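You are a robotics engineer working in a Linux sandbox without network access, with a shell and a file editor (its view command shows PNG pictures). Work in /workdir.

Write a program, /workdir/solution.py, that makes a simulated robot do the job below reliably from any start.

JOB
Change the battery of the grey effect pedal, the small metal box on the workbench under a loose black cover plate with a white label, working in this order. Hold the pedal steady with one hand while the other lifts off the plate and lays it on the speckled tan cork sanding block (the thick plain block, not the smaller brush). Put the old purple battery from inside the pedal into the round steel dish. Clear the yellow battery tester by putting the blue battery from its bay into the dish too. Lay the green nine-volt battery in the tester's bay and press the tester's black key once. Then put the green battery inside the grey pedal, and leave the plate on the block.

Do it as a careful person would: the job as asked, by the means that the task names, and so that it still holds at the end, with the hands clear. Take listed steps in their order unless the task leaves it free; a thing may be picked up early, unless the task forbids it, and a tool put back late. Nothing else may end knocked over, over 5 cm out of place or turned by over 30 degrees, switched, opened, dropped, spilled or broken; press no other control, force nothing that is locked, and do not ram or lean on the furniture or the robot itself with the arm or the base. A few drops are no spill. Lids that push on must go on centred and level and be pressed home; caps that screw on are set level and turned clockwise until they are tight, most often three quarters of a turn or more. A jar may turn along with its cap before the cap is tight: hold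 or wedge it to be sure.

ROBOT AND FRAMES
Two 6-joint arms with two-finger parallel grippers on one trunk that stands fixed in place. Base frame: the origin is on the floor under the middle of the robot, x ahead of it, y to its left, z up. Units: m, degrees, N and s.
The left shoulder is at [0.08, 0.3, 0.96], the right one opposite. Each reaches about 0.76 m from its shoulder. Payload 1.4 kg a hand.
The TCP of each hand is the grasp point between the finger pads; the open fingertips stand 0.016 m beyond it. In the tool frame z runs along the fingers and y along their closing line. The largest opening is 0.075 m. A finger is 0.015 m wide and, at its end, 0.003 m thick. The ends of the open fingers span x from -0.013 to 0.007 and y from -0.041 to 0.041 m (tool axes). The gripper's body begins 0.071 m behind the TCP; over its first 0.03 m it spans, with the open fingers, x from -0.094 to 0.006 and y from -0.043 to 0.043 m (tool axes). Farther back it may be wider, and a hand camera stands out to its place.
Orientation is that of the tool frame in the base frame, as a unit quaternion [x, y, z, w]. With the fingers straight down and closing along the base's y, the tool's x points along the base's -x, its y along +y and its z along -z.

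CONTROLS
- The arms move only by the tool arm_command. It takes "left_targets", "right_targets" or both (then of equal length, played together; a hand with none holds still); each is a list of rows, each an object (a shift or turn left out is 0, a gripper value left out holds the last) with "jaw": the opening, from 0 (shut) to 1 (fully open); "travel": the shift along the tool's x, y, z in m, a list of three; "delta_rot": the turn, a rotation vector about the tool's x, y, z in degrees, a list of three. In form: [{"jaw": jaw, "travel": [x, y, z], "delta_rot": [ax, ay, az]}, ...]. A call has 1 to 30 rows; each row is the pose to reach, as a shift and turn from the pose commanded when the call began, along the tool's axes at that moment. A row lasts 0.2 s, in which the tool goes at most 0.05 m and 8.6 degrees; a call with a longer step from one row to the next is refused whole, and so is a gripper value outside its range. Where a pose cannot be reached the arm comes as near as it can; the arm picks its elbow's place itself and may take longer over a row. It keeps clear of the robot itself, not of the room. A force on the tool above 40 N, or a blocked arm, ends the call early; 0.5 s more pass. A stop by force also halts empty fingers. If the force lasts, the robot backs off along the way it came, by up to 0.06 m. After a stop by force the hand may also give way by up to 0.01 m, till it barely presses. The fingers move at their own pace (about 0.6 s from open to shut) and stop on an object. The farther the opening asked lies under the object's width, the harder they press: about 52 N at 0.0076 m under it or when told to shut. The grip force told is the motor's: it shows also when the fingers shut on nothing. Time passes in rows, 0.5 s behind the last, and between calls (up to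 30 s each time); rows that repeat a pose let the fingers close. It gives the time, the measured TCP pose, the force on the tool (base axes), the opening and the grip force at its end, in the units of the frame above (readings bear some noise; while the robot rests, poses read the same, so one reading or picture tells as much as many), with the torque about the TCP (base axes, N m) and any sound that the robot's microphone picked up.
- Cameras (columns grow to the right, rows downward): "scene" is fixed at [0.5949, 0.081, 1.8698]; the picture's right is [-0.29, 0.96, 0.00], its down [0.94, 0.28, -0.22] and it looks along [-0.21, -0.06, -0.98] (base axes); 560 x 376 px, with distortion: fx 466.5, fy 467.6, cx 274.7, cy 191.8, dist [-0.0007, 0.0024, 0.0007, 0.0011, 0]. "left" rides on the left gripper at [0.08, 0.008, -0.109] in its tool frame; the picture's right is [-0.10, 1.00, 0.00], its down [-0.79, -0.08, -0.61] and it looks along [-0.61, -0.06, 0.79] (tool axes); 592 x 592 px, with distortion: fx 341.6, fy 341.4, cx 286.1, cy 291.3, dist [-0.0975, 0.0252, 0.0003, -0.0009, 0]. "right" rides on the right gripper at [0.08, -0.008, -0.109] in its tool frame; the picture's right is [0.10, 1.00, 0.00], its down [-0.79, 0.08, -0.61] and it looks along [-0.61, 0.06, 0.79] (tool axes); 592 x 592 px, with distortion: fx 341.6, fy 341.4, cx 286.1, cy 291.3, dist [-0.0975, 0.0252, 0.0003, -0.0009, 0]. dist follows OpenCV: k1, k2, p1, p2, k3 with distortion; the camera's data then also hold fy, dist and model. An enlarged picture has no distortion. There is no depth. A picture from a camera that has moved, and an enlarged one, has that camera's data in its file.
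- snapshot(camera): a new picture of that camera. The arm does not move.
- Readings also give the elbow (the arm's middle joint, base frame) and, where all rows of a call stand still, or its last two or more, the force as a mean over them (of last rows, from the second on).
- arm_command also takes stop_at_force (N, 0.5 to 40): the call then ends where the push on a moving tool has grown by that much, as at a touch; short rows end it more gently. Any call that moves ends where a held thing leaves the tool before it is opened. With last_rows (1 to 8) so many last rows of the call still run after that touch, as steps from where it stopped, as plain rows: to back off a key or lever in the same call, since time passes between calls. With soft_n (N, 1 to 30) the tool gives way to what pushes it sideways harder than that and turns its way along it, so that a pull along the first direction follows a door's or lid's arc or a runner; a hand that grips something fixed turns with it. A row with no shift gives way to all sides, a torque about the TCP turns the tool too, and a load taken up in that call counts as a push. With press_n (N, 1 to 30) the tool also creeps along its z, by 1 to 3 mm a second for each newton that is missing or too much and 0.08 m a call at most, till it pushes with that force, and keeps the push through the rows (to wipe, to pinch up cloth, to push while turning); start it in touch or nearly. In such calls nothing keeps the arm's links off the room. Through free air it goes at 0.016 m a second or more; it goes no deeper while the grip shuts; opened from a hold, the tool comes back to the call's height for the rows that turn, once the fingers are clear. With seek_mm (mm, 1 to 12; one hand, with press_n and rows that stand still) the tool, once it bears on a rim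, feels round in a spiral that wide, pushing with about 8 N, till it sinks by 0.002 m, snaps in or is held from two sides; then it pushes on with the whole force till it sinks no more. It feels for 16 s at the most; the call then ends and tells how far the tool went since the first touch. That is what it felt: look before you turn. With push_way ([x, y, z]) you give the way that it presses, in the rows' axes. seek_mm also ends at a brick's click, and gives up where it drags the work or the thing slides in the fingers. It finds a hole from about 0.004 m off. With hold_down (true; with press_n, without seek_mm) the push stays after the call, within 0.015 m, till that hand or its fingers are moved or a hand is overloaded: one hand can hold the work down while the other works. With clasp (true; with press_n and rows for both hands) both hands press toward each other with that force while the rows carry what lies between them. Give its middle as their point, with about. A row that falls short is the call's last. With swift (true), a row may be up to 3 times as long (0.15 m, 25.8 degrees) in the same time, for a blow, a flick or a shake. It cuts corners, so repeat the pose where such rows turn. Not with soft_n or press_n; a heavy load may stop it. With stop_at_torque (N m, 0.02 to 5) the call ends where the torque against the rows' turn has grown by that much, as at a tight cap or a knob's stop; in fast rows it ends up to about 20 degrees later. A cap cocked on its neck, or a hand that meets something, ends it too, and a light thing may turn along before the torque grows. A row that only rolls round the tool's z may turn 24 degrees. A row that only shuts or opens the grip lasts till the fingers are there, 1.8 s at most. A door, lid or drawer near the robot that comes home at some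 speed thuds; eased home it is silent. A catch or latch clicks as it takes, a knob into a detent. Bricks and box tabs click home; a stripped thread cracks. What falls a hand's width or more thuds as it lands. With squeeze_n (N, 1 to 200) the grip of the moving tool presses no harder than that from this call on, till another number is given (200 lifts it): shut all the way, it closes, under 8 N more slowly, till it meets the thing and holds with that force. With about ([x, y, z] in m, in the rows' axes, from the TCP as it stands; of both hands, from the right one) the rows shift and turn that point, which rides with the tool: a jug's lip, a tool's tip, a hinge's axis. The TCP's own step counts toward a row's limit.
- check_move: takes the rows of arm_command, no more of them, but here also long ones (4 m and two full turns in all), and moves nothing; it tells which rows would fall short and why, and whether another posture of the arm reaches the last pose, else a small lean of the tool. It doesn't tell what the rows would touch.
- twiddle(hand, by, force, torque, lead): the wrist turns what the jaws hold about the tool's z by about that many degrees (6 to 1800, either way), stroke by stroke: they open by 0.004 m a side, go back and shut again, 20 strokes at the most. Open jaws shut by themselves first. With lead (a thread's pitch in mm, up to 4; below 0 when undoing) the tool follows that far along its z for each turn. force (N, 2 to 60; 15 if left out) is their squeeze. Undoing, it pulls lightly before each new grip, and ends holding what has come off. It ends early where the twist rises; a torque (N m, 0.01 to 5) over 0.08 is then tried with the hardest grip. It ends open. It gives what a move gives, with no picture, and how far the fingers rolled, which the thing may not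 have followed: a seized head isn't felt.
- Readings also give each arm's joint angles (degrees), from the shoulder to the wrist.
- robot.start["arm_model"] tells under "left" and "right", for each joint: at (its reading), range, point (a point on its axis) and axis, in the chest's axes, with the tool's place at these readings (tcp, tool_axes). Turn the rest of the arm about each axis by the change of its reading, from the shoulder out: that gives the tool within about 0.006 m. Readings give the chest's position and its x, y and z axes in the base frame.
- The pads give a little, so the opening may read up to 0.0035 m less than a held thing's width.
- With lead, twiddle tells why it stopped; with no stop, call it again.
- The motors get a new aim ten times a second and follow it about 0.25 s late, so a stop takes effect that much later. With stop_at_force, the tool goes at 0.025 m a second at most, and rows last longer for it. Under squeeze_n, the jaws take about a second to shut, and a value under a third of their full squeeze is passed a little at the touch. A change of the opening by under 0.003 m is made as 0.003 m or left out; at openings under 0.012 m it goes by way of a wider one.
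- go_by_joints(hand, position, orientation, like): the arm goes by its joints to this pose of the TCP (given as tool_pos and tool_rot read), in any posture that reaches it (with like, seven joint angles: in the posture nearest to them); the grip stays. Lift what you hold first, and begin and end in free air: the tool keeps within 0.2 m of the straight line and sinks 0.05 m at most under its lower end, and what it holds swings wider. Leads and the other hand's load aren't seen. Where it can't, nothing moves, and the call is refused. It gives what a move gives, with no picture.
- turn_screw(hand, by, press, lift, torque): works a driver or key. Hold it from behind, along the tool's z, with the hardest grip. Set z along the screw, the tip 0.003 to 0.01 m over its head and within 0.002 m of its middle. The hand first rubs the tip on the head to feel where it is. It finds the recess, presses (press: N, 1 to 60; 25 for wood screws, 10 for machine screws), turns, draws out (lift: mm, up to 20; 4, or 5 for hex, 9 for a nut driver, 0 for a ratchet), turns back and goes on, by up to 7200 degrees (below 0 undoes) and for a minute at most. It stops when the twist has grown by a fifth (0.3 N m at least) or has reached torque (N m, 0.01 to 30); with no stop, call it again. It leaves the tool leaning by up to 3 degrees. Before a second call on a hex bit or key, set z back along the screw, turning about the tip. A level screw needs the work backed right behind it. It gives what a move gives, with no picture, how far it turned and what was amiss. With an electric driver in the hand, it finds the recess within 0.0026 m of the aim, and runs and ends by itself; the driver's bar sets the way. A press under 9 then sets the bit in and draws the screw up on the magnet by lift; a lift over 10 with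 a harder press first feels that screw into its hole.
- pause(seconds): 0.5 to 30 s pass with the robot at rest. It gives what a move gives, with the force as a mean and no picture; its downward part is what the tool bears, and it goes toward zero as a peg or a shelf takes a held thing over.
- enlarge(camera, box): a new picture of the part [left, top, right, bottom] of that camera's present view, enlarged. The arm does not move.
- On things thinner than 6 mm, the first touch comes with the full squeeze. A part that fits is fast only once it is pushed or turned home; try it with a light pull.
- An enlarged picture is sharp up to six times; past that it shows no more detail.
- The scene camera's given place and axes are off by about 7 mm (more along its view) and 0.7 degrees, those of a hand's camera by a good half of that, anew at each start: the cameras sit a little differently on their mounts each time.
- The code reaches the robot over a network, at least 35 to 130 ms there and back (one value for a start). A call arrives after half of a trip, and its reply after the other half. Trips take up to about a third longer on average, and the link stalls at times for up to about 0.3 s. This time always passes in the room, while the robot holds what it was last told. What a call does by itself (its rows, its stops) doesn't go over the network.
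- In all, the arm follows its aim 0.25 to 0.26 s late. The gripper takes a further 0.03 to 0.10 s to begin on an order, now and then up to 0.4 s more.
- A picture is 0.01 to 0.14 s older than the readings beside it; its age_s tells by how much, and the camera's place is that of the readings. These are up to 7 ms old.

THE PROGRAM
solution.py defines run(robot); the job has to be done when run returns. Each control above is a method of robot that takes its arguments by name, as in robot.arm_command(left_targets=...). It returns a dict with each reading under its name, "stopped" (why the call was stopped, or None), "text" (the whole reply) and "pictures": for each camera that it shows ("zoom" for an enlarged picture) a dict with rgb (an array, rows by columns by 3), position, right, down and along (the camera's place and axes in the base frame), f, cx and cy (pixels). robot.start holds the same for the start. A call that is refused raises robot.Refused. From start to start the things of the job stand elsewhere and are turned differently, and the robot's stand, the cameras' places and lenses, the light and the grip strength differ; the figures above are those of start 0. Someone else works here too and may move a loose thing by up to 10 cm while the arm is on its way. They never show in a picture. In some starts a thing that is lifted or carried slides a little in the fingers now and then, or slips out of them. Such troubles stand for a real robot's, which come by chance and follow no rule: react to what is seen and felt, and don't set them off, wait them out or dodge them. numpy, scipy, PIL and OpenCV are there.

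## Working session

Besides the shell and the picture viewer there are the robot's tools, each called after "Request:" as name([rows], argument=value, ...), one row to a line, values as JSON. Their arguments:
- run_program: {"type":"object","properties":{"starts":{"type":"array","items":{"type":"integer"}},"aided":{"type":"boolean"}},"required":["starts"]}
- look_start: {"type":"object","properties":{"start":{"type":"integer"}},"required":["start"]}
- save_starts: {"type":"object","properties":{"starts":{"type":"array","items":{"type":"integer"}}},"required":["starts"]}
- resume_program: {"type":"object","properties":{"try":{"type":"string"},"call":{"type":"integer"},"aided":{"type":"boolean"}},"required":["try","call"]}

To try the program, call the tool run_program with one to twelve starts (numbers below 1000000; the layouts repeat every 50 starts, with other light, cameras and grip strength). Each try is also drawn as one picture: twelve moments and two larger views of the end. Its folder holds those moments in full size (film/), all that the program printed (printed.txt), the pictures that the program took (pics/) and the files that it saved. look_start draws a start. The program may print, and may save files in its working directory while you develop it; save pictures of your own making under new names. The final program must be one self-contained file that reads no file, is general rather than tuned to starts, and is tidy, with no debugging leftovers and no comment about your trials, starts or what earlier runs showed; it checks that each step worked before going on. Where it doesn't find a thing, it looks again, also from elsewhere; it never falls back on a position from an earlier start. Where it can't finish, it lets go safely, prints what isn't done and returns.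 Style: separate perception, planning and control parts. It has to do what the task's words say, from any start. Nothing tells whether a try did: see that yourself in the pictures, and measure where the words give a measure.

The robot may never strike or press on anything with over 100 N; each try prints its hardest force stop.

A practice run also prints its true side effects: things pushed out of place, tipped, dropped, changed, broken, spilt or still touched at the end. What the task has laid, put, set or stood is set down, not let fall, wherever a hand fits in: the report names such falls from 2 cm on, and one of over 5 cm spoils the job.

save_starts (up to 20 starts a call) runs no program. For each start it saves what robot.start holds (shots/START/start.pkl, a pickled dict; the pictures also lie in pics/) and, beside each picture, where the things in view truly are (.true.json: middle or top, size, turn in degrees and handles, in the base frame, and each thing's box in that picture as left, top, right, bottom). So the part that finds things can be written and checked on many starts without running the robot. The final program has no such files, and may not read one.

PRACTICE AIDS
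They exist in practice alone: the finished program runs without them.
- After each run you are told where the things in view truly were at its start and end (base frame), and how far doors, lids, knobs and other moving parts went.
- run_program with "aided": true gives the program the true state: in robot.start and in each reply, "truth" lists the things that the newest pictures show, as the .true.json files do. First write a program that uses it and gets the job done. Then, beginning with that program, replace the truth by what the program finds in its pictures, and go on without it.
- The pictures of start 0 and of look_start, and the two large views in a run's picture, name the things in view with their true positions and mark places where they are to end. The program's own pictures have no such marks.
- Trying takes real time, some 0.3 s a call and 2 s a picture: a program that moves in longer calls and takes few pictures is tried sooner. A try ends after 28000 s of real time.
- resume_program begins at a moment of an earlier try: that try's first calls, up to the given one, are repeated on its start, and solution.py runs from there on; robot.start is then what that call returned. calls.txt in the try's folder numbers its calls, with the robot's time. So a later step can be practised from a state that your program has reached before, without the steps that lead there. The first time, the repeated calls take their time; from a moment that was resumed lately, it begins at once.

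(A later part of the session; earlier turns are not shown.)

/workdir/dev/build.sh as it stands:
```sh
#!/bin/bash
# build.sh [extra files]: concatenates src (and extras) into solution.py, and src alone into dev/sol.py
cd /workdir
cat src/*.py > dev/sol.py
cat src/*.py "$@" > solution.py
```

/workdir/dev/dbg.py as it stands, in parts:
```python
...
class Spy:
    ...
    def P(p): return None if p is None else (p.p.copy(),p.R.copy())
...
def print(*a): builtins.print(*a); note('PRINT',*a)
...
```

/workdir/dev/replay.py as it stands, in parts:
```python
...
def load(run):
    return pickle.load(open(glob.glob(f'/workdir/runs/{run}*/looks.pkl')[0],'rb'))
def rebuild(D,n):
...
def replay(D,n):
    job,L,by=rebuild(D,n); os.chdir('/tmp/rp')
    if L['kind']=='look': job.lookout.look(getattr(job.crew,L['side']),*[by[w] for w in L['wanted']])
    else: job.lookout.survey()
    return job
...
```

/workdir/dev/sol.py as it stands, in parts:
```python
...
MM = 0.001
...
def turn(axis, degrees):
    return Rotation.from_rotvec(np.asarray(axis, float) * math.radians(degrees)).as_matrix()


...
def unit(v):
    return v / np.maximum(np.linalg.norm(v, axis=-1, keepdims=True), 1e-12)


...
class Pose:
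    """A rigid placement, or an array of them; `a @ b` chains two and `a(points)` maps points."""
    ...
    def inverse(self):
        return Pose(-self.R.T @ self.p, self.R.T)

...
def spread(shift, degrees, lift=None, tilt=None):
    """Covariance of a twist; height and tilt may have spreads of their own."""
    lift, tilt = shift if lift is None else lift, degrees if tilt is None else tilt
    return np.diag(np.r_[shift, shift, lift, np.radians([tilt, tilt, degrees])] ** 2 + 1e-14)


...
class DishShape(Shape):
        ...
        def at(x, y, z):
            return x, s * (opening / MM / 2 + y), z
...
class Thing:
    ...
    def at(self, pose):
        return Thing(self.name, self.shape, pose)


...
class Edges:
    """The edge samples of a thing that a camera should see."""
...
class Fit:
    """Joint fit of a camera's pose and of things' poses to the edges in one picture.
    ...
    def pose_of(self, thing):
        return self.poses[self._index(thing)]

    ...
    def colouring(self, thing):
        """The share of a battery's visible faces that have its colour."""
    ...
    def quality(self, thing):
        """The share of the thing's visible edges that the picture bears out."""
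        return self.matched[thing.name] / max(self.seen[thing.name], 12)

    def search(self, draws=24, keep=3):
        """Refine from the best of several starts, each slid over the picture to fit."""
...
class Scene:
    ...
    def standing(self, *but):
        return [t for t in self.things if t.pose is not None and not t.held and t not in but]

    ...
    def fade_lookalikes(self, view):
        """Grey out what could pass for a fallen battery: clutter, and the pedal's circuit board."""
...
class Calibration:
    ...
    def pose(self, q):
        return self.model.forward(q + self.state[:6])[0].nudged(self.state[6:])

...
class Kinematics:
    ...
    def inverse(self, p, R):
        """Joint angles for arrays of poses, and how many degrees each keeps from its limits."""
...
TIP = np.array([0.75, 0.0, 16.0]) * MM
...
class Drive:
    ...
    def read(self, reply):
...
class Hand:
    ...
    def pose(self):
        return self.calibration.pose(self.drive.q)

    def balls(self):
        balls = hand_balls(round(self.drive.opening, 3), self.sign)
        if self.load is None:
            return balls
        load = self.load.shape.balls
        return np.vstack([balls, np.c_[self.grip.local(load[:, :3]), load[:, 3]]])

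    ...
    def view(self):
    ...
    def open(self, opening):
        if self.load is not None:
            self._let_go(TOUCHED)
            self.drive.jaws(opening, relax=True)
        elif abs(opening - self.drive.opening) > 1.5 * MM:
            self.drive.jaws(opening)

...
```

```bash
cd /workdir && cat > dev/gripexp.py <<'E'
import os,sys; os.environ['QUIET']='1'
exec(open('/workdir/dev/replay.py').read().split("if __name__")[0])
import random,re
part=int(sys.argv[1]); out=[]
runs=sorted(p.split('/')[-2] for p in glob.glob('/workdir/runs/03[3578]_*/looks.pkl')+glob.glob('/workdir/runs/034_*/looks.pkl')+glob.glob('/workdir/runs/04[0-4]_*/looks.pkl'))[part::2]
rnd=random.Random(part)
for run in runs:
    D=pickle.load(open(f'/workdir/runs/{run}/looks.pkl','rb')); T=open(f'/workdir/runs/{run}/trace.txt').read()
    slid={int(m) for m in re.findall(r'look #(\d+)[^\n]*\n[^\n]*SLID',T)}
    ref=None
    for l in D['looks']:
        if 'n' not in l or l['kind']!='look': continue
        s=l['hands'][l['side']]
        if not s['load']: ref=None; continue
        if ref is None: ref=Pose(*s['firm'])
        if l['n'] not in slid and rnd.random()>0.12: continue
        try: job,L,by=rebuild(D,l['n'])
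        except Exception as e: continue
        hand=getattr(job.crew,l['side']); view=hand.view(); job.scene.fade_lookalikes(view); others=job.scene.standing()
        true=hand.pose@ref.inverse(); R=hand.pose.R; down=unit(-Z+R[:,1]*R[2,1]); tip=hand.pose(Z*0.008)
        sg=rnd.choice((-1,1))
        for name,d,a in (('none',0,0),('d4',4,0),('d8',8,0),('a10',0,10*sg),('a20',1,20*sg)):
            M=turn(R[:,1],a); load=hand.load.at(Pose(tip+M@(true.p-tip)-down*d*MM,M@true.R))
            slopes=np.kron(np.eye(2),R); slopes[:3,3:]=np.cross(R.T,load.pose.p-hand.pose(TIP)).T
            depth=np.r_[unit(load.pose.p-view.pose.p)*2*MM,0,0,0]; pts=load.shape.balls[:,:3]
            err=lambda P:float(np.sqrt(((P(pts)-true(pts))**2).sum(1).mean())*1e3)
            row=dict(run=run,n=l['n'],load=s['load'],slid=l['n'] in slid,kind=name,e0=err(load.pose),n0=len(Edges(view,view.pose,load,others)),axis=abs(float(unit(load.pose.p-view.pose.p)@load.pose.R[:,0])))
            for tag,slide,swing in (('f',1.2*MM,2),('l',5*MM,12)):
                play=np.diag(np.r_[slide,0.8*MM,slide,np.radians([1.5,swing,1.5])]**2)
                F=Fit(view,spread(0,0),[(load,slopes@play@slopes.T+np.outer(depth,depth))],others).search(12,2); P=F.pose_of(load)
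                row[tag]=dict(q=F.quality(load),n=F.seen[load.name],cost=F.cost,e=err(P),dz=(P.p[2]-load.pose.p[2])*1e3,col=float(F.colouring(load)) if load.shape.colour else 1,axis=abs(float(unit(P.p-view.pose.p)@P.R[:,0])))
            out.append(row)
    pickle.dump(out,open(f'/tmp/gripexp{part}.pkl','wb'))
E
dev/build.sh; (OMP_NUM_THREADS=1 timeout 560 python3 dev/gripexp.py 0 & OMP_NUM_THREADS=1 timeout 560 python3 dev/gripexp.py 1; wait); python3 -c "
import pickle
R=pickle.load(open('/tmp/gripexp0.pkl','rb'))+pickle.load(open('/tmp/gripexp1.pkl','rb')); print(len(R),len({r['run'] for r in R}))
for r in R:
  if r['kind']=='none' and r['l']['q']-.01*r['l']['cost']>r['f']['q']-.01*r['f']['cost']+.12 and not (r['f']['q']>.88 and r['f']['cost']<12): print(r['run'],r['n'],r['load'][:3],r['n0'],'%.2f'%r['axis'],*[' '.join('%s=%.2f'%kv for kv in r[t].items())+' |' for t in 'fl'])
"
```

```text
1040 70
033_start102 149 gre 16 0.83 q=0.81 n=18.00 cost=0.59 e=0.63 dz=0.53 col=0.80 axis=0.83 | q=0.97 n=23.00 cost=3.07 e=5.76 dz=-1.15 col=0.73 axis=0.67 |
033_start84 114 blu 36 0.04 q=0.74 n=36.00 cost=0.21 e=0.48 dz=0.15 col=0.77 axis=0.04 | q=0.88 n=36.00 cost=2.23 e=3.89 dz=2.05 col=0.61 axis=0.04 |
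034_start85 113 pur 27 0.97 q=0.60 n=22.00 cost=0.69 e=0.68 dz=0.19 col=0.43 axis=0.97 | q=0.95 n=43.00 cost=7.96 e=9.53 dz=-6.71 col=0.58 axis=1.00 |
037_start132 138 blu 20 0.91 q=0.46 n=22.00 cost=5.62 e=2.87 dz=-2.78 col=0.62 axis=0.92 | q=0.99 n=34.00 cost=5.29 e=11.23 dz=-11.17 col=0.82 axis=0.86 |
037_start150 317 gre 40 0.05 q=0.14 n=37.00 cost=0.97 e=1.17 dz=1.16 col=0.32 axis=0.05 | q=0.48 n=33.00 cost=2.92 e=7.76 dz=7.40 col=0.55 axis=0.05 |
038_start167 142 blu 24 0.88 q=0.99 n=32.00 cost=19.67 e=5.58 dz=-5.54 col=0.78 axis=0.87 | q=1.00 n=32.00 cost=1.36 e=5.80 dz=-5.79 col=0.78 axis=0.87 |
038_start167 144 blu 24 0.88 q=0.99 n=32.00 cost=19.56 e=5.46 dz=-5.39 col=0.78 axis=0.87 | q=1.00 n=32.00 cost=1.30 e=5.67 dz=-5.63 col=0.78 axis=0.87 |
041_start189 172 blu 15 0.96 q=0.52 n=15.00 cost=0.64 e=0.73 dz=-0.66 col=0.81 axis=0.96 | q=0.65 n=15.00 cost=0.99 e=3.23 dz=0.02 col=0.84 axis=0.96 |
033_start103 63 pla 190 0.97 q=0.35 n=189.00 cost=16.49 e=7.51 dz=-3.12 col=1.00 axis=0.97 | q=0.68 n=68.00 cost=1.47 e=9.85 dz=-7.87 col=1.00 axis=0.99 |
035_start116 154 gre 30 0.29 q=0.83 n=30.00 cost=0.45 e=1.42 dz=-1.34 col=0.86 axis=0.29 | q=0.97 n=30.00 cost=0.08 e=1.19 dz=0.70 col=0.82 axis=0.29 |
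035_start124 108 pur 11 0.95 q=0.39 n=11.00 cost=0.41 e=0.72 dz=0.67 col=0.34 axis=0.95 | q=0.91 n=11.00 cost=1.70 e=5.46 dz=4.68 col=0.29 axis=0.92 |
037_start128 209 gre 16 0.91 q=0.64 n=15.00 cost=1.94 e=2.71 dz=-0.71 col=0.44 axis=0.91 | q=0.80 n=19.00 cost=1.64 e=5.84 dz=-3.67 col=0.44 axis=0.85 |
037_start128 213 gre 16 0.91 q=0.68 n=15.00 cost=1.86 e=2.64 dz=-0.64 col=0.30 axis=0.91 | q=0.83 n=19.00 cost=1.75 e=5.96 dz=-3.61 col=0.25 axis=0.85 |
037_start137 173 gre 20 0.97 q=0.63 n=18.00 cost=2.78 e=1.82 dz=1.70 col=0.14 axis=0.98 | q=0.98 n=45.00 cost=3.51 e=6.86 dz=-3.81 col=0.25 axis=1.00 |
038_start160 109 blu 38 0.01 q=0.72 n=45.00 cost=14.40 e=5.09 dz=-3.93 col=0.44 axis=0.01 | q=0.88 n=50.00 cost=14.66 e=15.99 dz=-15.36 col=0.83 axis=0.00 |
040_start185 127 pur 16 0.95 q=0.67 n=16.00 cost=0.55 e=1.11 dz=0.82 col=0.62 axis=0.95 | q=0.97 n=43.00 cost=9.89 e=13.31 dz=-8.89 col=1.00 axis=1.00 |
040_start185 214 blu 38 0.06 q=0.67 n=36.00 cost=4.19 e=2.28 dz=1.48 col=0.78 axis=0.06 | q=0.80 n=36.00 cost=1.10 e=3.61 dz=2.86 col=0.72 axis=0.06 |
```

```bash
cd /workdir && cat > dev/griprule.py <<'E'
import pickle,numpy as np
R=pickle.load(open('/tmp/gripexp0.pkl','rb'))+pickle.load(open('/tmp/gripexp1.pkl','rb'))
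real={'037_start132','038_start167','038_start160','033_start102','037_start128','037_start150'}
R=[r for r in R if r['run'] not in real]
def decide(r,ok):
    f,l=r['f'],r['l']
    use=not(f['q']>.88 and f['cost']<12) and l['q']-.01*l['cost']>f['q']-.01*f['cost']+.12 and ok(r)
    c=l if use else f
    return c['e'] if c['q']>.5 else r['e0']
for name,ok in (('now',lambda r:True),('never',lambda r:False),('axis<.975',lambda r:r['l']['axis']<.975),('dz<1.5',lambda r:r['l']['dz']<1.5),('both',lambda r:r['l']['axis']<.975 and r['l']['dz']<1.5),('both+n',lambda r:r['l']['axis']<.975 and r['l']['dz']<1.5 and r['l']['n']>=16),('both2.5',lambda r:r['l']['axis']<.975 and r['l']['dz']<2.5)):
    o=[]
    for k in ('none','d4','d8','a10','a20'):
        e=np.array([decide(r,ok) for r in R if r['kind']==k]); o.append(f"{k}: {e.mean():.2f} >3:{(e>3).sum()} >6:{(e>6).sum()} >9:{(e>9).sum()}")
    print(name.ljust(10),len(e),' | '.join(o))
E
python3 dev/griprule.py
```

```text
now        181 none: 1.36 >3:15 >6:4 >9:3 | d4: 1.66 >3:21 >6:6 >9:4 | d8: 2.48 >3:51 >6:21 >9:4 | a10: 3.03 >3:71 >6:16 >9:13 | a20: 5.97 >3:110 >6:82 >9:39
never      181 none: 1.09 >3:7 >6:0 >9:0 | d4: 1.49 >3:19 >6:2 >9:0 | d8: 5.70 >3:125 >6:114 >9:1 | a10: 3.95 >3:135 >6:14 >9:11 | a20: 8.66 >3:181 >6:139 >9:28
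axis<.975  181 none: 1.16 >3:11 >6:0 >9:0 | d4: 1.53 >3:20 >6:3 >9:1 | d8: 2.66 >3:52 >6:29 >9:3 | a10: 2.63 >3:72 >6:6 >9:5 | a20: 5.39 >3:111 >6:84 >9:20
dz<1.5     181 none: 1.30 >3:12 >6:4 >9:3 | d4: 1.63 >3:20 >6:5 >9:3 | d8: 2.43 >3:51 >6:21 >9:2 | a10: 3.09 >3:76 >6:16 >9:12 | a20: 6.32 >3:112 >6:86 >9:42
both       181 none: 1.10 >3:8 >6:0 >9:0 | d4: 1.50 >3:19 >6:2 >9:0 | d8: 2.61 >3:52 >6:29 >9:1 | a10: 2.69 >3:77 >6:6 >9:4 | a20: 5.72 >3:113 >6:88 >9:23
both+n     181 none: 1.09 >3:7 >6:0 >9:0 | d4: 1.51 >3:20 >6:2 >9:0 | d8: 2.67 >3:52 >6:32 >9:1 | a10: 2.69 >3:77 >6:6 >9:4 | a20: 5.72 >3:113 >6:88 >9:23
both2.5    181 none: 1.12 >3:9 >6:0 >9:0 | d4: 1.53 >3:20 >6:3 >9:1 | d8: 2.61 >3:52 >6:29 >9:1 | a10: 2.69 >3:78 >6:6 >9:4 | a20: 5.70 >3:113 >6:86 >9:23
```

```bash
cd /workdir && ls src dev && wc -l src/*.py && cat src/62_hand.py
```

```text
dev:
base.py
build.sh
crop.py
d004.pkl
d008.pkl
dbg.py
dbgdrag.py
dims.py
e1.py
e2.py
e3.py
e4.py
e5.py
e6.py
e7.py
e8.py
ed.py
fn.sh
gripexp.py
griprule.py
gripstat.py
inject.py
inject2.py
inject3.py
inject4.py
keys.py
keysum.py
keytest.py
kin.py
log.py
mkset.py
mont.py
replay.py
sol.py
sol_032.py
src_021
src_025
src_028
src_030
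src_032
src_033
src_036
src_039
src_041
src_043
t1.py
t10.py
t11.py
t12.py
t13.py
t14.py
t15.py
t16.py
t17.py
t18.py
t19.py
t2.py
t20.py
t21.py
t22.py
t23.py
t24.py
t25.py
t26.py
t27.py
t28.py
t29.py
t3.py
t30.py
t31.py
t32.py
t33.py
t4.py
t40.py
t41.py
t42.py
t43.py
t44.py
t45.py
t46.py
t47.py
t48.py
t49.py
t5.py
t50.py
t51.py
t52.py
t53.py
t54.py
t55.py
t56.py
t57.py
t58.py
t59.py
t6.py
t60.py
t61.py
t62.py
t63.py
t64.py
t7.py
t70.py
t71.py
t72.py
t73.py
t74.py
t75.py
t76.py
t77.py
t78.py
t79.py
t8.py
t80.py
t81.py
t82.py
t83.py
t9.py
t90.py
tr.py
tr.sh
tr2.sh
util.py
viz.py
x_hold.py
x_lag.py

src:
10_geometry.py
20_shapes.py
30_vision.py
32_search.py
34_scene.py
40_arm_model.py
41_goals.py
42_grasps.py
60_drive.py
62_hand.py
64_lookout.py
70_job.py
   113 src/10_geometry.py
   334 src/20_shapes.py
   359 src/30_vision.py
   171 src/32_search.py
   309 src/34_scene.py
    87 src/40_arm_model.py
   137 src/41_goals.py
   411 src/42_grasps.py
   115 src/60_drive.py
   213 src/62_hand.py
   186 src/64_lookout.py
   311 src/70_job.py
  2746 total
# ======================================================================================
# Control: a hand with its camera
# ======================================================================================

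class Hand:
    """Moves a gripper in true coordinates, and knows what it holds."""

    def __init__(self, robot, side):
        self.robot, self.side, self.sign = robot, side, 1 if side == "left" else -1
        self.drive = Drive(robot, side)
        self.calibration = Calibration(self.drive.model)
        self.mount = self.drive.tool.inverse() @ View(robot.start["pictures"][side]).pose
        self.gains = None
        self.load = self.grip = self.firm_grip = None

    @property
    def pose(self):
        return self.calibration.pose(self.drive.q)

    def balls(self):
        balls = hand_balls(round(self.drive.opening, 3), self.sign)
        if self.load is None:
            return balls
        load = self.load.shape.balls
        return np.vstack([balls, np.c_[self.grip.local(load[:, :3]), load[:, 3]]])

    def tip_balls(self):
        """The points of the fingers and of their load."""
        balls = self.balls()
        return balls[balls[:, 3] == 0]

    def obstacle(self, pose=None, opening=None):
        """This hand as a thing to keep away from, as it is or as it will be."""
        q = self.drive.q if pose is None else self.calibration.solve(pose)[0]
        return Thing(f"{self.side} hand", hand_shape(opening or self.drive.opening, self.sign),
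                     self.calibration.pose(q), self.drive.model.spine(q))

    # Seeing

    def calibrate_mount(self):
        """Fix the camera's place on the hand by where it sees the fingertips."""
        reply = self.robot.enlarge(camera=self.side, box=[156, 150, 426, 420])
        view = View(reply["pictures"]["zoom"])
        view.pose = self.drive.tool.inverse() @ view.pose
        fingers = Thing("fingers", fingers_shape(self.drive.opening), Pose())
        fit = Fit(view, spread(4.5 * MM, 0.35), [(fingers, spread(0, 0))]).search()
        if fit.quality(fingers) < 0.65:
            return False
        self.mount = fit.camera
        return True

    def view(self):
        picture = self.robot.snapshot(camera=self.side)["pictures"][self.side]
        view = View(picture, 1.0 if self.gains is None else self.gains)
        view.pose = self.pose @ self.mount
        balls = hand_balls(round(self.drive.opening, 3), self.sign)
        x, y, z, radius = balls.T
        fingers, body = radius == 0, (radius > 0) & (x < 0) & (z > -0.1)
        for part in (fingers & (y > 0), fingers & (y < 0), body):
            view.cover(self.pose(balls[part, :3]), balls[part, 3] + 1.5 * MM)
        if self.gains is None:
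            self.gains = view.balance()
        return view

    def check_grip(self, view, others):
        """Measure how the load sits in the fingers: it may slide and swing between them."""
        load = self.load.at(self.pose @ self.firm_grip.inverse())
        slopes = np.kron(np.eye(2), self.pose.R)
        slopes[:3, 3:] = np.cross(self.pose.R.T, load.pose.p - self.pose(TIP)).T
        # One picture tells distances worst, so the pick may have been off along the line of sight.
        depth, fits = np.r_[unit(load.pose.p - view.pose.p) * 2 * MM, 0, 0, 0], []
        for slide, swing in ((1.2 * MM, 2), (5 * MM, 12)):
            play = np.diag(np.r_[slide, 0.8 * MM, slide, np.radians([1.5, swing, 1.5])] ** 2)
            doubt = slopes @ play @ slopes.T + np.outer(depth, depth)
            fits.append(Fit(view, spread(0, 0), [(load, doubt)], others).search(12, 2))
            if fits[0].quality(load) > 0.88 and fits[0].cost < 12:
                break
        firm, loose = (fit.quality(load) - 0.01 * fit.cost for fit in (fits[0], fits[-1]))
        fit = fits[-1] if loose > firm + 0.12 else fits[0]
        if fit.quality(load) > 0.5:
            self.load.pose = fit.pose_of(load)
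            self.grip = self.load.pose.inverse() @ self.pose
            if fit is not fits[0]:
                self.firm_grip = self.grip

    def hide_in(self, view):
        """Mark this arm as hiding part of another camera's picture."""
        joints, balls = self.drive.model.forward(self.drive.q)[1], self.balls()
        for k in range(1, 4):
            view.cover(joints[k:k + 2], np.full(2, 0.045))
        x, _, z, _ = balls.T
        for part in (z > -0.06, (z <= -0.06) & (x < 0), x >= 0.02):
            view.cover(self.pose(balls[part, :3]), balls[part, 3] + 4 * MM)

    # Moving

    def angles(self, pose):
        q, margin = self.calibration.solve(pose)
        if margin < 0.5:
            raise Mishap(f"the {self.side} arm does not reach there")
        return q

    def follow(self, path, speed, free=True):
        """Go through joint waypoints. Near full stretch the arm is given time to come to rest."""
        ends = Pose.stack([self.pose, self.calibration.pose(path[-1])])
        dwell = 5 if self.calibration.spare(ends).min() < 8 else 0
        stopped = self.drive.follow(path, speed, free, dwell)
        if self.load is not None:
            self.load.pose = self.pose @ self.grip.inverse()
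            if stopped:
                self.drive.jaws(0.0)
            if not self.has_load():
                lost = self._let_go(TUMBLED)
                raise Slip(f"the {lost.name} slipped out of the {self.side} hand", lost)
        if stopped:
            raise Blocked(f"the {self.side} arm stopped ({stopped})", self)

    def go(self, pose, speed=0.06, free=True):
        """Move the tool along a straight line."""
        count = math.ceil(max(self.pose.gap(pose)[0], MM) / 0.025)
        way = [self.angles(self.pose.toward(pose, (k + 1) / count)) for k in range(count)]
        self.follow(way, speed, free)

    def rise(self, by, speed=0.06):
        """Straight up as far as the arm reaches, else up at the shoulder."""
        goal = self.pose.raised(by)
        if self.calibration.solve(goal)[1] > 2 and self.calibration.spare(goal) > 5:
            self.go(goal, speed)
        else:
            self.follow([self.drive.q - np.eye(6)[1] * by / 0.008], speed)

    def miss(self, goal):
        """How far a goal is off: across the fingers, along them, in height and in heading."""
        across = unit(goal.R[:, 1] * [1, 1, 0])
        error, along = goal.p - self.pose.p, np.cross(across, Z)
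        return np.array([error @ across, error @ along, error[2],
                         math.degrees(math.asin(self.pose.R[:, 1] @ along))])

    def trim(self, goal, tolerance):
        """Small sideways corrections, made at the wrist, where friction matters least."""
        across, scale = unit(goal.R[:, 1] * [1, 1, 0]), np.array([1 / MM, 1 / MM, 0.3 / MM, 1])
        axes = np.array([across, np.cross(across, Z), Z])
        gain, last, height = 0.9, np.zeros(4), self.miss(goal)[2]
        for _ in range(4):
            miss = self.miss(goal) - [0, 0, height, 0]
            if (np.abs(miss) < 0.6 * np.array([tolerance, 1.5 * tolerance, np.inf, 1.2])).all():
                return
            if miss * scale @ last < -0.5 * last @ last:
                gain /= 2
            last, slopes = miss * scale, self.drive.model.slopes(self.drive.q)[1][:, 3:]
            slopes = scale[:, None] * np.vstack([axes @ slopes[:3], np.degrees(slopes[5])])
            step = np.linalg.solve(slopes.T @ slopes + 0.05 * np.eye(3), slopes.T @ last)
            step = np.r_[0, 0, 0, gain * np.clip(step, -2, 2)]
            self.follow([self.drive.q + step], 0.03, free=False)

    def steer(self, goal, tolerance):
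        """Bring the tool closer to a goal; tells whether it was there already."""
        miss, angle = np.abs(self.miss(goal)), self.pose.gap(goal)[1]
        allowed = tolerance, 1.5 * tolerance + 0.5 * MM, 4 * MM, 1.2 + tolerance / MM / 2
        if (miss < allowed).all() and angle < 4:
            return True
        if miss[:3].max() > 4 * MM or angle > 3:
            self.go(goal)
        self.trim(goal, tolerance)
        return False

    def lower(self, point, push=0.0, slack=2 * MM):
        """Down to a point in the present attitude; gives how far above it the tool ends.

        The arm is soft: aiming `push` lower only makes sure of a touch.
        """
        R, extra, short = self.pose.R, 0.0, np.inf
        for _ in range(3):
            self.go(Pose(point - Z * (push + extra), R), 0.025, free=False)
            last, short = short, self.pose.p[2] - point[2]
            if short < slack or last - short < 2 * MM:
                break
            extra = min(short, 5 * MM)
        return short

    # Gripping

    def _let_go(self, doubt):
        thing, self.load, self.grip, self.firm_grip = self.load, None, None, None
        thing.held, thing.handled, thing.doubt, thing.trust = False, True, doubt, 0.0
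        return thing

    def open(self, opening):
        if self.load is not None:
            self._let_go(TOUCHED)
            self.drive.jaws(opening, relax=True)
        elif abs(opening - self.drive.opening) > 1.5 * MM:
            self.drive.jaws(opening)

    def has_load(self, excess=4 * MM):
        return -7 * MM < self.drive.opening - width_at(self.load, self.grip) < excess

    def take(self, thing, squeeze):
        """Shut the fingers on a thing; tells if they have it, and no wall along with it."""
        opening = self.drive.opening
        self.drive.jaws(0.0, squeeze)
        self.load, self.grip = thing, seated(thing.pose.inverse() @ self.pose)
        if not self.has_load(0.5 * MM):
            self._let_go(TUMBLED)
            self.drive.jaws(opening)
            return False
        # A battery held by its ends is shorter where the fingers are over its terminals.
        missing = max(0.0, width_at(thing, self.grip) - self.drive.opening - MM)
        self.grip = self.firm_grip = self.grip.shifted(-X * abs(self.grip.R[0, 1]) * missing / 2)
        thing.held, thing.outlines = True, None
        return True
```

```bash
cd /workdir && cat src/70_job.py
```

```text
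# ======================================================================================
# Control: the job
# ======================================================================================

class Job:
    """The steps of the battery change; each checks its result and may be tried again."""

    def __init__(self, robot):
        self.robot, self.scene = robot, Scene()
        self.planner = Planner(self.scene)
        self.crew = Crew(robot, self.planner)
        self.lookout = Lookout(robot, self.scene, self.planner, self.crew)
        self.attempt, self.false_alarms, self.hold_opening, self.key_pressed = 0, 0, None, False

    def persist(self, step, *arguments):
        """Carry out a step; after a mishap, draw back, take stock and begin it again."""
        self.false_alarms, mishap = 0, None
        for self.attempt in range(12):
            try:
                if mishap:
                    self.recover(mishap)
                return step(*arguments)
            except (Mishap, self.robot.Refused) as error:
                mishap = error
                print(f"Trying again: {error.args[0]}.")
        raise Stuck(mishap.args[0])

    def recover(self, mishap):
        if isinstance(mishap, Slip):
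            lost = mishap.args[1]
            lost.pose, lost.fell = self.scene.settled(lost), True
        # What is in the way of a blocked hand may be the other one, so that goes first.
        blocked = isinstance(mishap, Blocked) and mishap.args[1]
        for hand in sorted(self.crew.free(), key=lambda hand: hand is blocked):
            self.crew.withdraw(hand)
            if blocked and hand.load is None:
                self.crew.park(hand)
        if isinstance(mishap, Misplaced):
            self.false_alarms += 1
            self.lookout.survey()
        if isinstance(mishap, Awkward):
            self.drag(*mishap.args)

    def setback(self, hand, reason):
        """A mishap that speaks against the hand's present pose."""
        self.planner.setbacks.append(hand.pose)
        return Mishap(reason)

    def approach(self, move, aim, tolerance, last_gap):
        """Line the hand up over aim(), which is asked anew after each look.

        It looks from on high, from just over the things nearby, and from `last_gap` over the aim.
        """
        hand, anchor, planned = move.hand, move.anchor, aim()
        wanted = [anchor] * (anchor in self.scene.things)
        entry = max(last_gap, self.planner.headroom(planned, hand.tip_balls()))

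        def check(must_show=False):
            seen = self.lookout.look(hand, *wanted)
            shift, angle = aim().gap(planned)
            unseen = wanted and (not anchor.measured or must_show and anchor not in seen)
            if shift > 0.015 or angle > 10 or unseen and self.false_alarms < 3:
                self.planner.setbacks.append(planned)
                raise Misplaced(f"the {anchor.name} is not where it was")
            if clearance(hand.balls(), aim(), self.scene.standing(anchor), floor=False) < -4 * MM:
                raise Misplaced(f"something is in the way to the {anchor.name}")

        self.crew.travel(hand, hand.angles(planned.raised(entry)))
        check(must_show=anchor.fell)
        hand.follow([hand.angles(aim().raised(entry))], 0.06)
        for gap in (entry, last_gap) if entry > last_gap + 8 * MM else (entry,):
            if gap < entry:
                hand.lower(aim().raised(gap).p, slack=np.inf)
            for _ in range(5):
                check()
                if hand.steer(aim().raised(gap), tolerance):
                    break

    def pick(self, move):
        hand, thing = move.hand, move.anchor
        run_up = self.planner.run_up(move, self.crew.fixed())

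        def aim():
            return thing.pose @ move.tool.shifted(run_up)

        hand.open(move.opening)
        depth = thing.top - lowest(hand.tip_balls(), aim())
        spare = (move.opening - width_at(thing, move.tool)) / 2
        tolerance = 1.2 * MM if run_up.any() else float(np.clip(spare / 3, 0.6 * MM, 1.2 * MM))
        self.approach(move, aim, tolerance, depth + 6 * MM)
        short = hand.lower(aim().p, max(0.0, 7.5 * MM - depth), depth / 3)
        if short > max(0.55 * depth, 1.8 * MM) or run_up.any() and not self.slide_in(move, -run_up):
            thing.doubt = thing.doubt + TOUCHED
            raise self.setback(hand, f"the fingers do not get round the {thing.name}")
        lift = self.planner.lift(thing, thing.pose)
        if not hand.take(thing, 60):
            raise self.setback(hand, f"the {hand.side} hand has no clean grip on the {thing.name}")
        hand.rise(lift)

    def slide_in(self, move, way):
        """Step level along `way` till the fingers are round the thing; tells if they get there."""
        hand, thing, ahead = move.hand, move.anchor, move.anchor.pose.R @ unit(way)
        for _ in range(math.ceil(np.linalg.norm(way) / 0.007) + 4):
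            self.lookout.look(hand, thing)
            goal = thing.pose @ move.tool
            rest = (goal.p - hand.pose.p) @ ahead
            if rest < 3 * MM and (np.abs(hand.miss(goal)[[0, 2]]) < 4 * MM).all():
                return True
            hand.trim(goal.shifted(-ahead * rest), 0.8 * MM)
            hand.go(Pose(goal.p - ahead * max(0.0, rest - 8 * MM), hand.pose.R), 0.025, free=False)
            thing.doubt = thing.doubt + spread(1.5 * MM, 2, 0, 0)
        return False

    def drag(self, reason, thing):
        """Draw a battery out of an awkward place, under the shut fingertips."""
        plan = thing in self.scene.batteries and self.planner.drag(self.crew.hands, thing)
        if not plan:
            raise Stuck(reason)
        (move, way), push = plan, 13 * MM
        hand = move.hand
        hand.open(0.0)
        self.approach(move, lambda: thing.pose @ move.tool, 2 * MM, 9 * MM)
        spot = (thing.pose @ move.tool).p
        hand.lower(spot, push, np.inf)
        thing.pose, thing.doubt, thing.fell = thing.pose.shifted(way), TUMBLED, True
        # The soft arm lags behind its aim while it pulls.
        hand.go(Pose(spot + way + unit(way) * 10 * MM - Z * push, hand.pose.R), 0.025, free=False)
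        hand.rise(0.02)

    def put(self, hand, stop, goal):
        """Set the hand's load down at a stop on the way to the goal, or at the goal itself."""
        thing, balls = hand.load, hand.load.shape.balls
        self.lookout.look(hand)
        choice = self.planner.set_down(self.crew.free(), hand, stop, goal, self.crew.fixed())
        if choice is None:
            raise Stuck(f"there is no place for the {thing.name}")
        move, stop = choice
        spot = move.tool @ hand.grip.inverse()

        def aim(R=None):
            """The planned tool pose, shifted for how the load now sits in the fingers."""
            tool, wanted = move.anchor.pose @ move.tool, move.anchor.pose @ spot
            tool = Pose(tool.p, tool.R if R is None else R)
            actual = tool @ hand.grip.inverse()
            higher = lowest(balls, wanted) - lowest(balls, actual)
            return tool.shifted([*(wanted.p - actual.p)[:2], higher])

        rest = move.anchor.pose @ spot
        drop = lowest(balls, rest) - self.scene.support(rest.p)
        self.approach(move, aim, stop.tolerance, self.planner.lift(thing, rest))
        if hand.lower(aim(hand.pose.R).p, 4 * MM * (drop < 2 * MM), 3 * MM) > 5.5 * MM:
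            raise self.setback(hand, f"the {thing.name} meets something on its way down")
        hand.open(move.opening)
        thing.pose, thing.fell = self.scene.settled(thing), False
        self.crew.withdraw(hand)

    def move(self, thing, goal):
        """Get a thing to its goal, and see that it is there.

        One that fell into its place is taken up and set down anew, unless that keeps failing.
        """
        crew, lookout, hand = self.crew, self.lookout, self.crew.carrier()
        for detours in range(6):
            stop = None
            if not thing.held:
                self.release_pedal()
                lookout.inspect(thing, hand)
                if goal.met(thing) and (not thing.fell or self.attempt > 5):
                    thing.fell = False
                    return
            if not goal.anchor.measured:
                lookout.inspect(goal.anchor)
            if thing is self.scene.plate and not thing.held:
                self.lift_plate(goal)
            if not thing.held:
                carry = self.planner.next_carry(crew.hands, thing, goal, detours)
                if carry is None and goal.met(thing):
                    return
                if carry is None:
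                    raise Awkward(f"no hand can take the {thing.name} where it lies", thing)
                pick, stop = carry
                self.pick(pick)
            hand = crew.carrier()
            self.put(hand, stop, goal)
        raise Stuck(f"the {thing.name} does not get to the {goal.anchor.name}")

    def lift_plate(self, goal):
        """Hold the pedal and take the plate. Once that is off, it may be taken without a hold."""
        if not self.scene.pedal.measured:
            self.lookout.inspect(self.scene.pedal)
        pair = self.planner.hold_and_pick(self.crew.hands, goal)
        if pair:
            self.hold_pedal(pair[0])
            self.pick(pair[1])
        elif self.scene.covered(self.scene.pedal):
            raise Stuck("the pedal cannot be held while its plate is lifted")

    def hold_pedal(self, move):
        """Pinch the pedal. Shut all the way on a corner, the fingers could wring it round."""
        crew, hand, pedal = self.crew, move.hand, move.anchor
        corner = abs(move.tool.R[1, 1]) > 0.2
        least, push = (9 * MM, 2.5 * MM) if corner else (0.0, 0.0)
        self.lookout.inspect(pedal, hand)
        hand.open(move.opening)
        self.approach(move, lambda: pedal.pose @ move.tool, 1.5 * MM, 16 * MM)
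        if hand.lower((pedal.pose @ move.tool).p, push, 2.5 * MM - push / 2) > 4 * MM - push / 2:
            raise self.setback(hand, "the fingers do not get round the pedal's wall")
        hand.drive.jaws(least, 12)
        for thing in (pedal, self.scene.plate):
            thing.doubt = thing.doubt + ROUGH
        if not least + 1.3 * MM < hand.drive.opening < move.opening - 2 * MM:
            hand.open(move.opening)
            raise self.setback(hand, "the fingers missed the pedal's wall")
        crew.holder, self.hold_opening = hand, move.opening

    def release_pedal(self):
        hand, self.crew.holder = self.crew.holder, None
        if hand is not None:
            hand.open(self.hold_opening)
            self.scene.pedal.doubt = ROUGH
            self.crew.withdraw(hand)

    def test_battery(self):
        """Lay the green battery in the bay and press the key; its click tells that it went down."""
        tester, green = self.scene.tester, self.scene.green
        if self.key_pressed:
            return
        bay = InBay(self.scene, tester)
        self.move(green, bay)
        if green.trust < 0.88:
            # From one side alone, a battery that leans on the bay's wall can pass for a level one.
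            self.lookout.look_at(green.pose.p, green, 0.105, 55)
        move = next(self.planner.touches(self.crew.hands, tester, tester.pose(KEY)), None)
        if move is None:
            raise Stuck("no hand reaches the tester's key")
        hand = move.hand
        hand.open(0.0)
        self.approach(move, lambda: tester.pose @ move.tool, 1.2 * MM, 9 * MM)
        if not bay.met(green):
            raise Misplaced("the green battery is no longer in the bay")
        hand.drive.sounds.clear()
        try:
            for push in (12 * MM, 24 * MM):
                if not any("click" in sound for sound in hand.drive.sounds):
                    hand.lower((tester.pose @ move.tool).p, push, np.inf)
            pressed_at = hand.pose
            hand.rise(0.02)
        finally:
            self.key_pressed = any("click" in sound for sound in hand.drive.sounds)
        if not self.key_pressed:
            self.planner.setbacks.append(pressed_at)
            raise Mishap("the key did not click")

    def review(self, goals):
        """See from above that all is where it was put, and mend what is not."""
        seen = self.lookout.survey()
        for thing, goal in goals:
            if thing not in seen or not goal.met(thing):
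                self.move(thing, goal)

    def clear_hands(self):
        """Set down whatever is held, let go of the pedal and draw the hands back."""
        carrier = self.crew.carrier()
        if carrier:
            try:
                self.put(carrier, None, OnBench(self.scene, self.planner.stops(carrier.pose.p)))
            except (Mishap, Stuck):
                if carrier.load is not None:
                    self.put_down_here(carrier)
        self.release_pedal()
        self.crew.park(*self.crew.idle())

    def put_down_here(self, hand):
        gap = lowest(hand.balls(), hand.pose) - self.scene.support(hand.load.pose.p)
        hand.lower(hand.pose.p - Z * gap, push=6 * MM)
        hand.open(min(OPENING, hand.drive.opening + 8 * MM))
        self.crew.withdraw(hand)

    def steps(self):
        """What is to be done, in its order: (words, method, arguments)."""
        scene = self.scene
        goals = [(scene.plate, OnBlock(scene, scene.block)),
                 (scene.purple, InDish(scene, scene.dish)),
                 (scene.blue, InDish(scene, scene.dish)),
                 (scene.green, InPedal(scene, scene.pedal))]
        return [("look over the bench", self.lookout.get_ready, ()),
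                ("hold the pedal and lay its plate on the block", self.move, goals[0]),
                ("put the purple battery into the dish", self.move, goals[1]),
                ("put the blue battery into the dish", self.move, goals[2]),
                ("test the green battery", self.test_battery, ()),
                ("put the green battery into the pedal", self.move, goals[3]),
                ("check the result", self.review, (goals,))]

    def run(self):
        to_do = self.steps()
        try:
            while to_do:
                self.persist(to_do[0][1], *to_do[0][2])
                to_do.pop(0)
        except Exception as reason:  # Whatever stops the job, the hands are to let go safely.
            print(f"Stopping: {reason}.")
        try:
            self.persist(self.clear_hands)
        except Stuck:
            to_do.append(("draw the hands back",))
        left_over = "; ".join(step[0] for step in to_do)
        print(f"Not done: {left_over}." if to_do else "The battery is changed.")


def run(robot):
    Job(robot).run()
```

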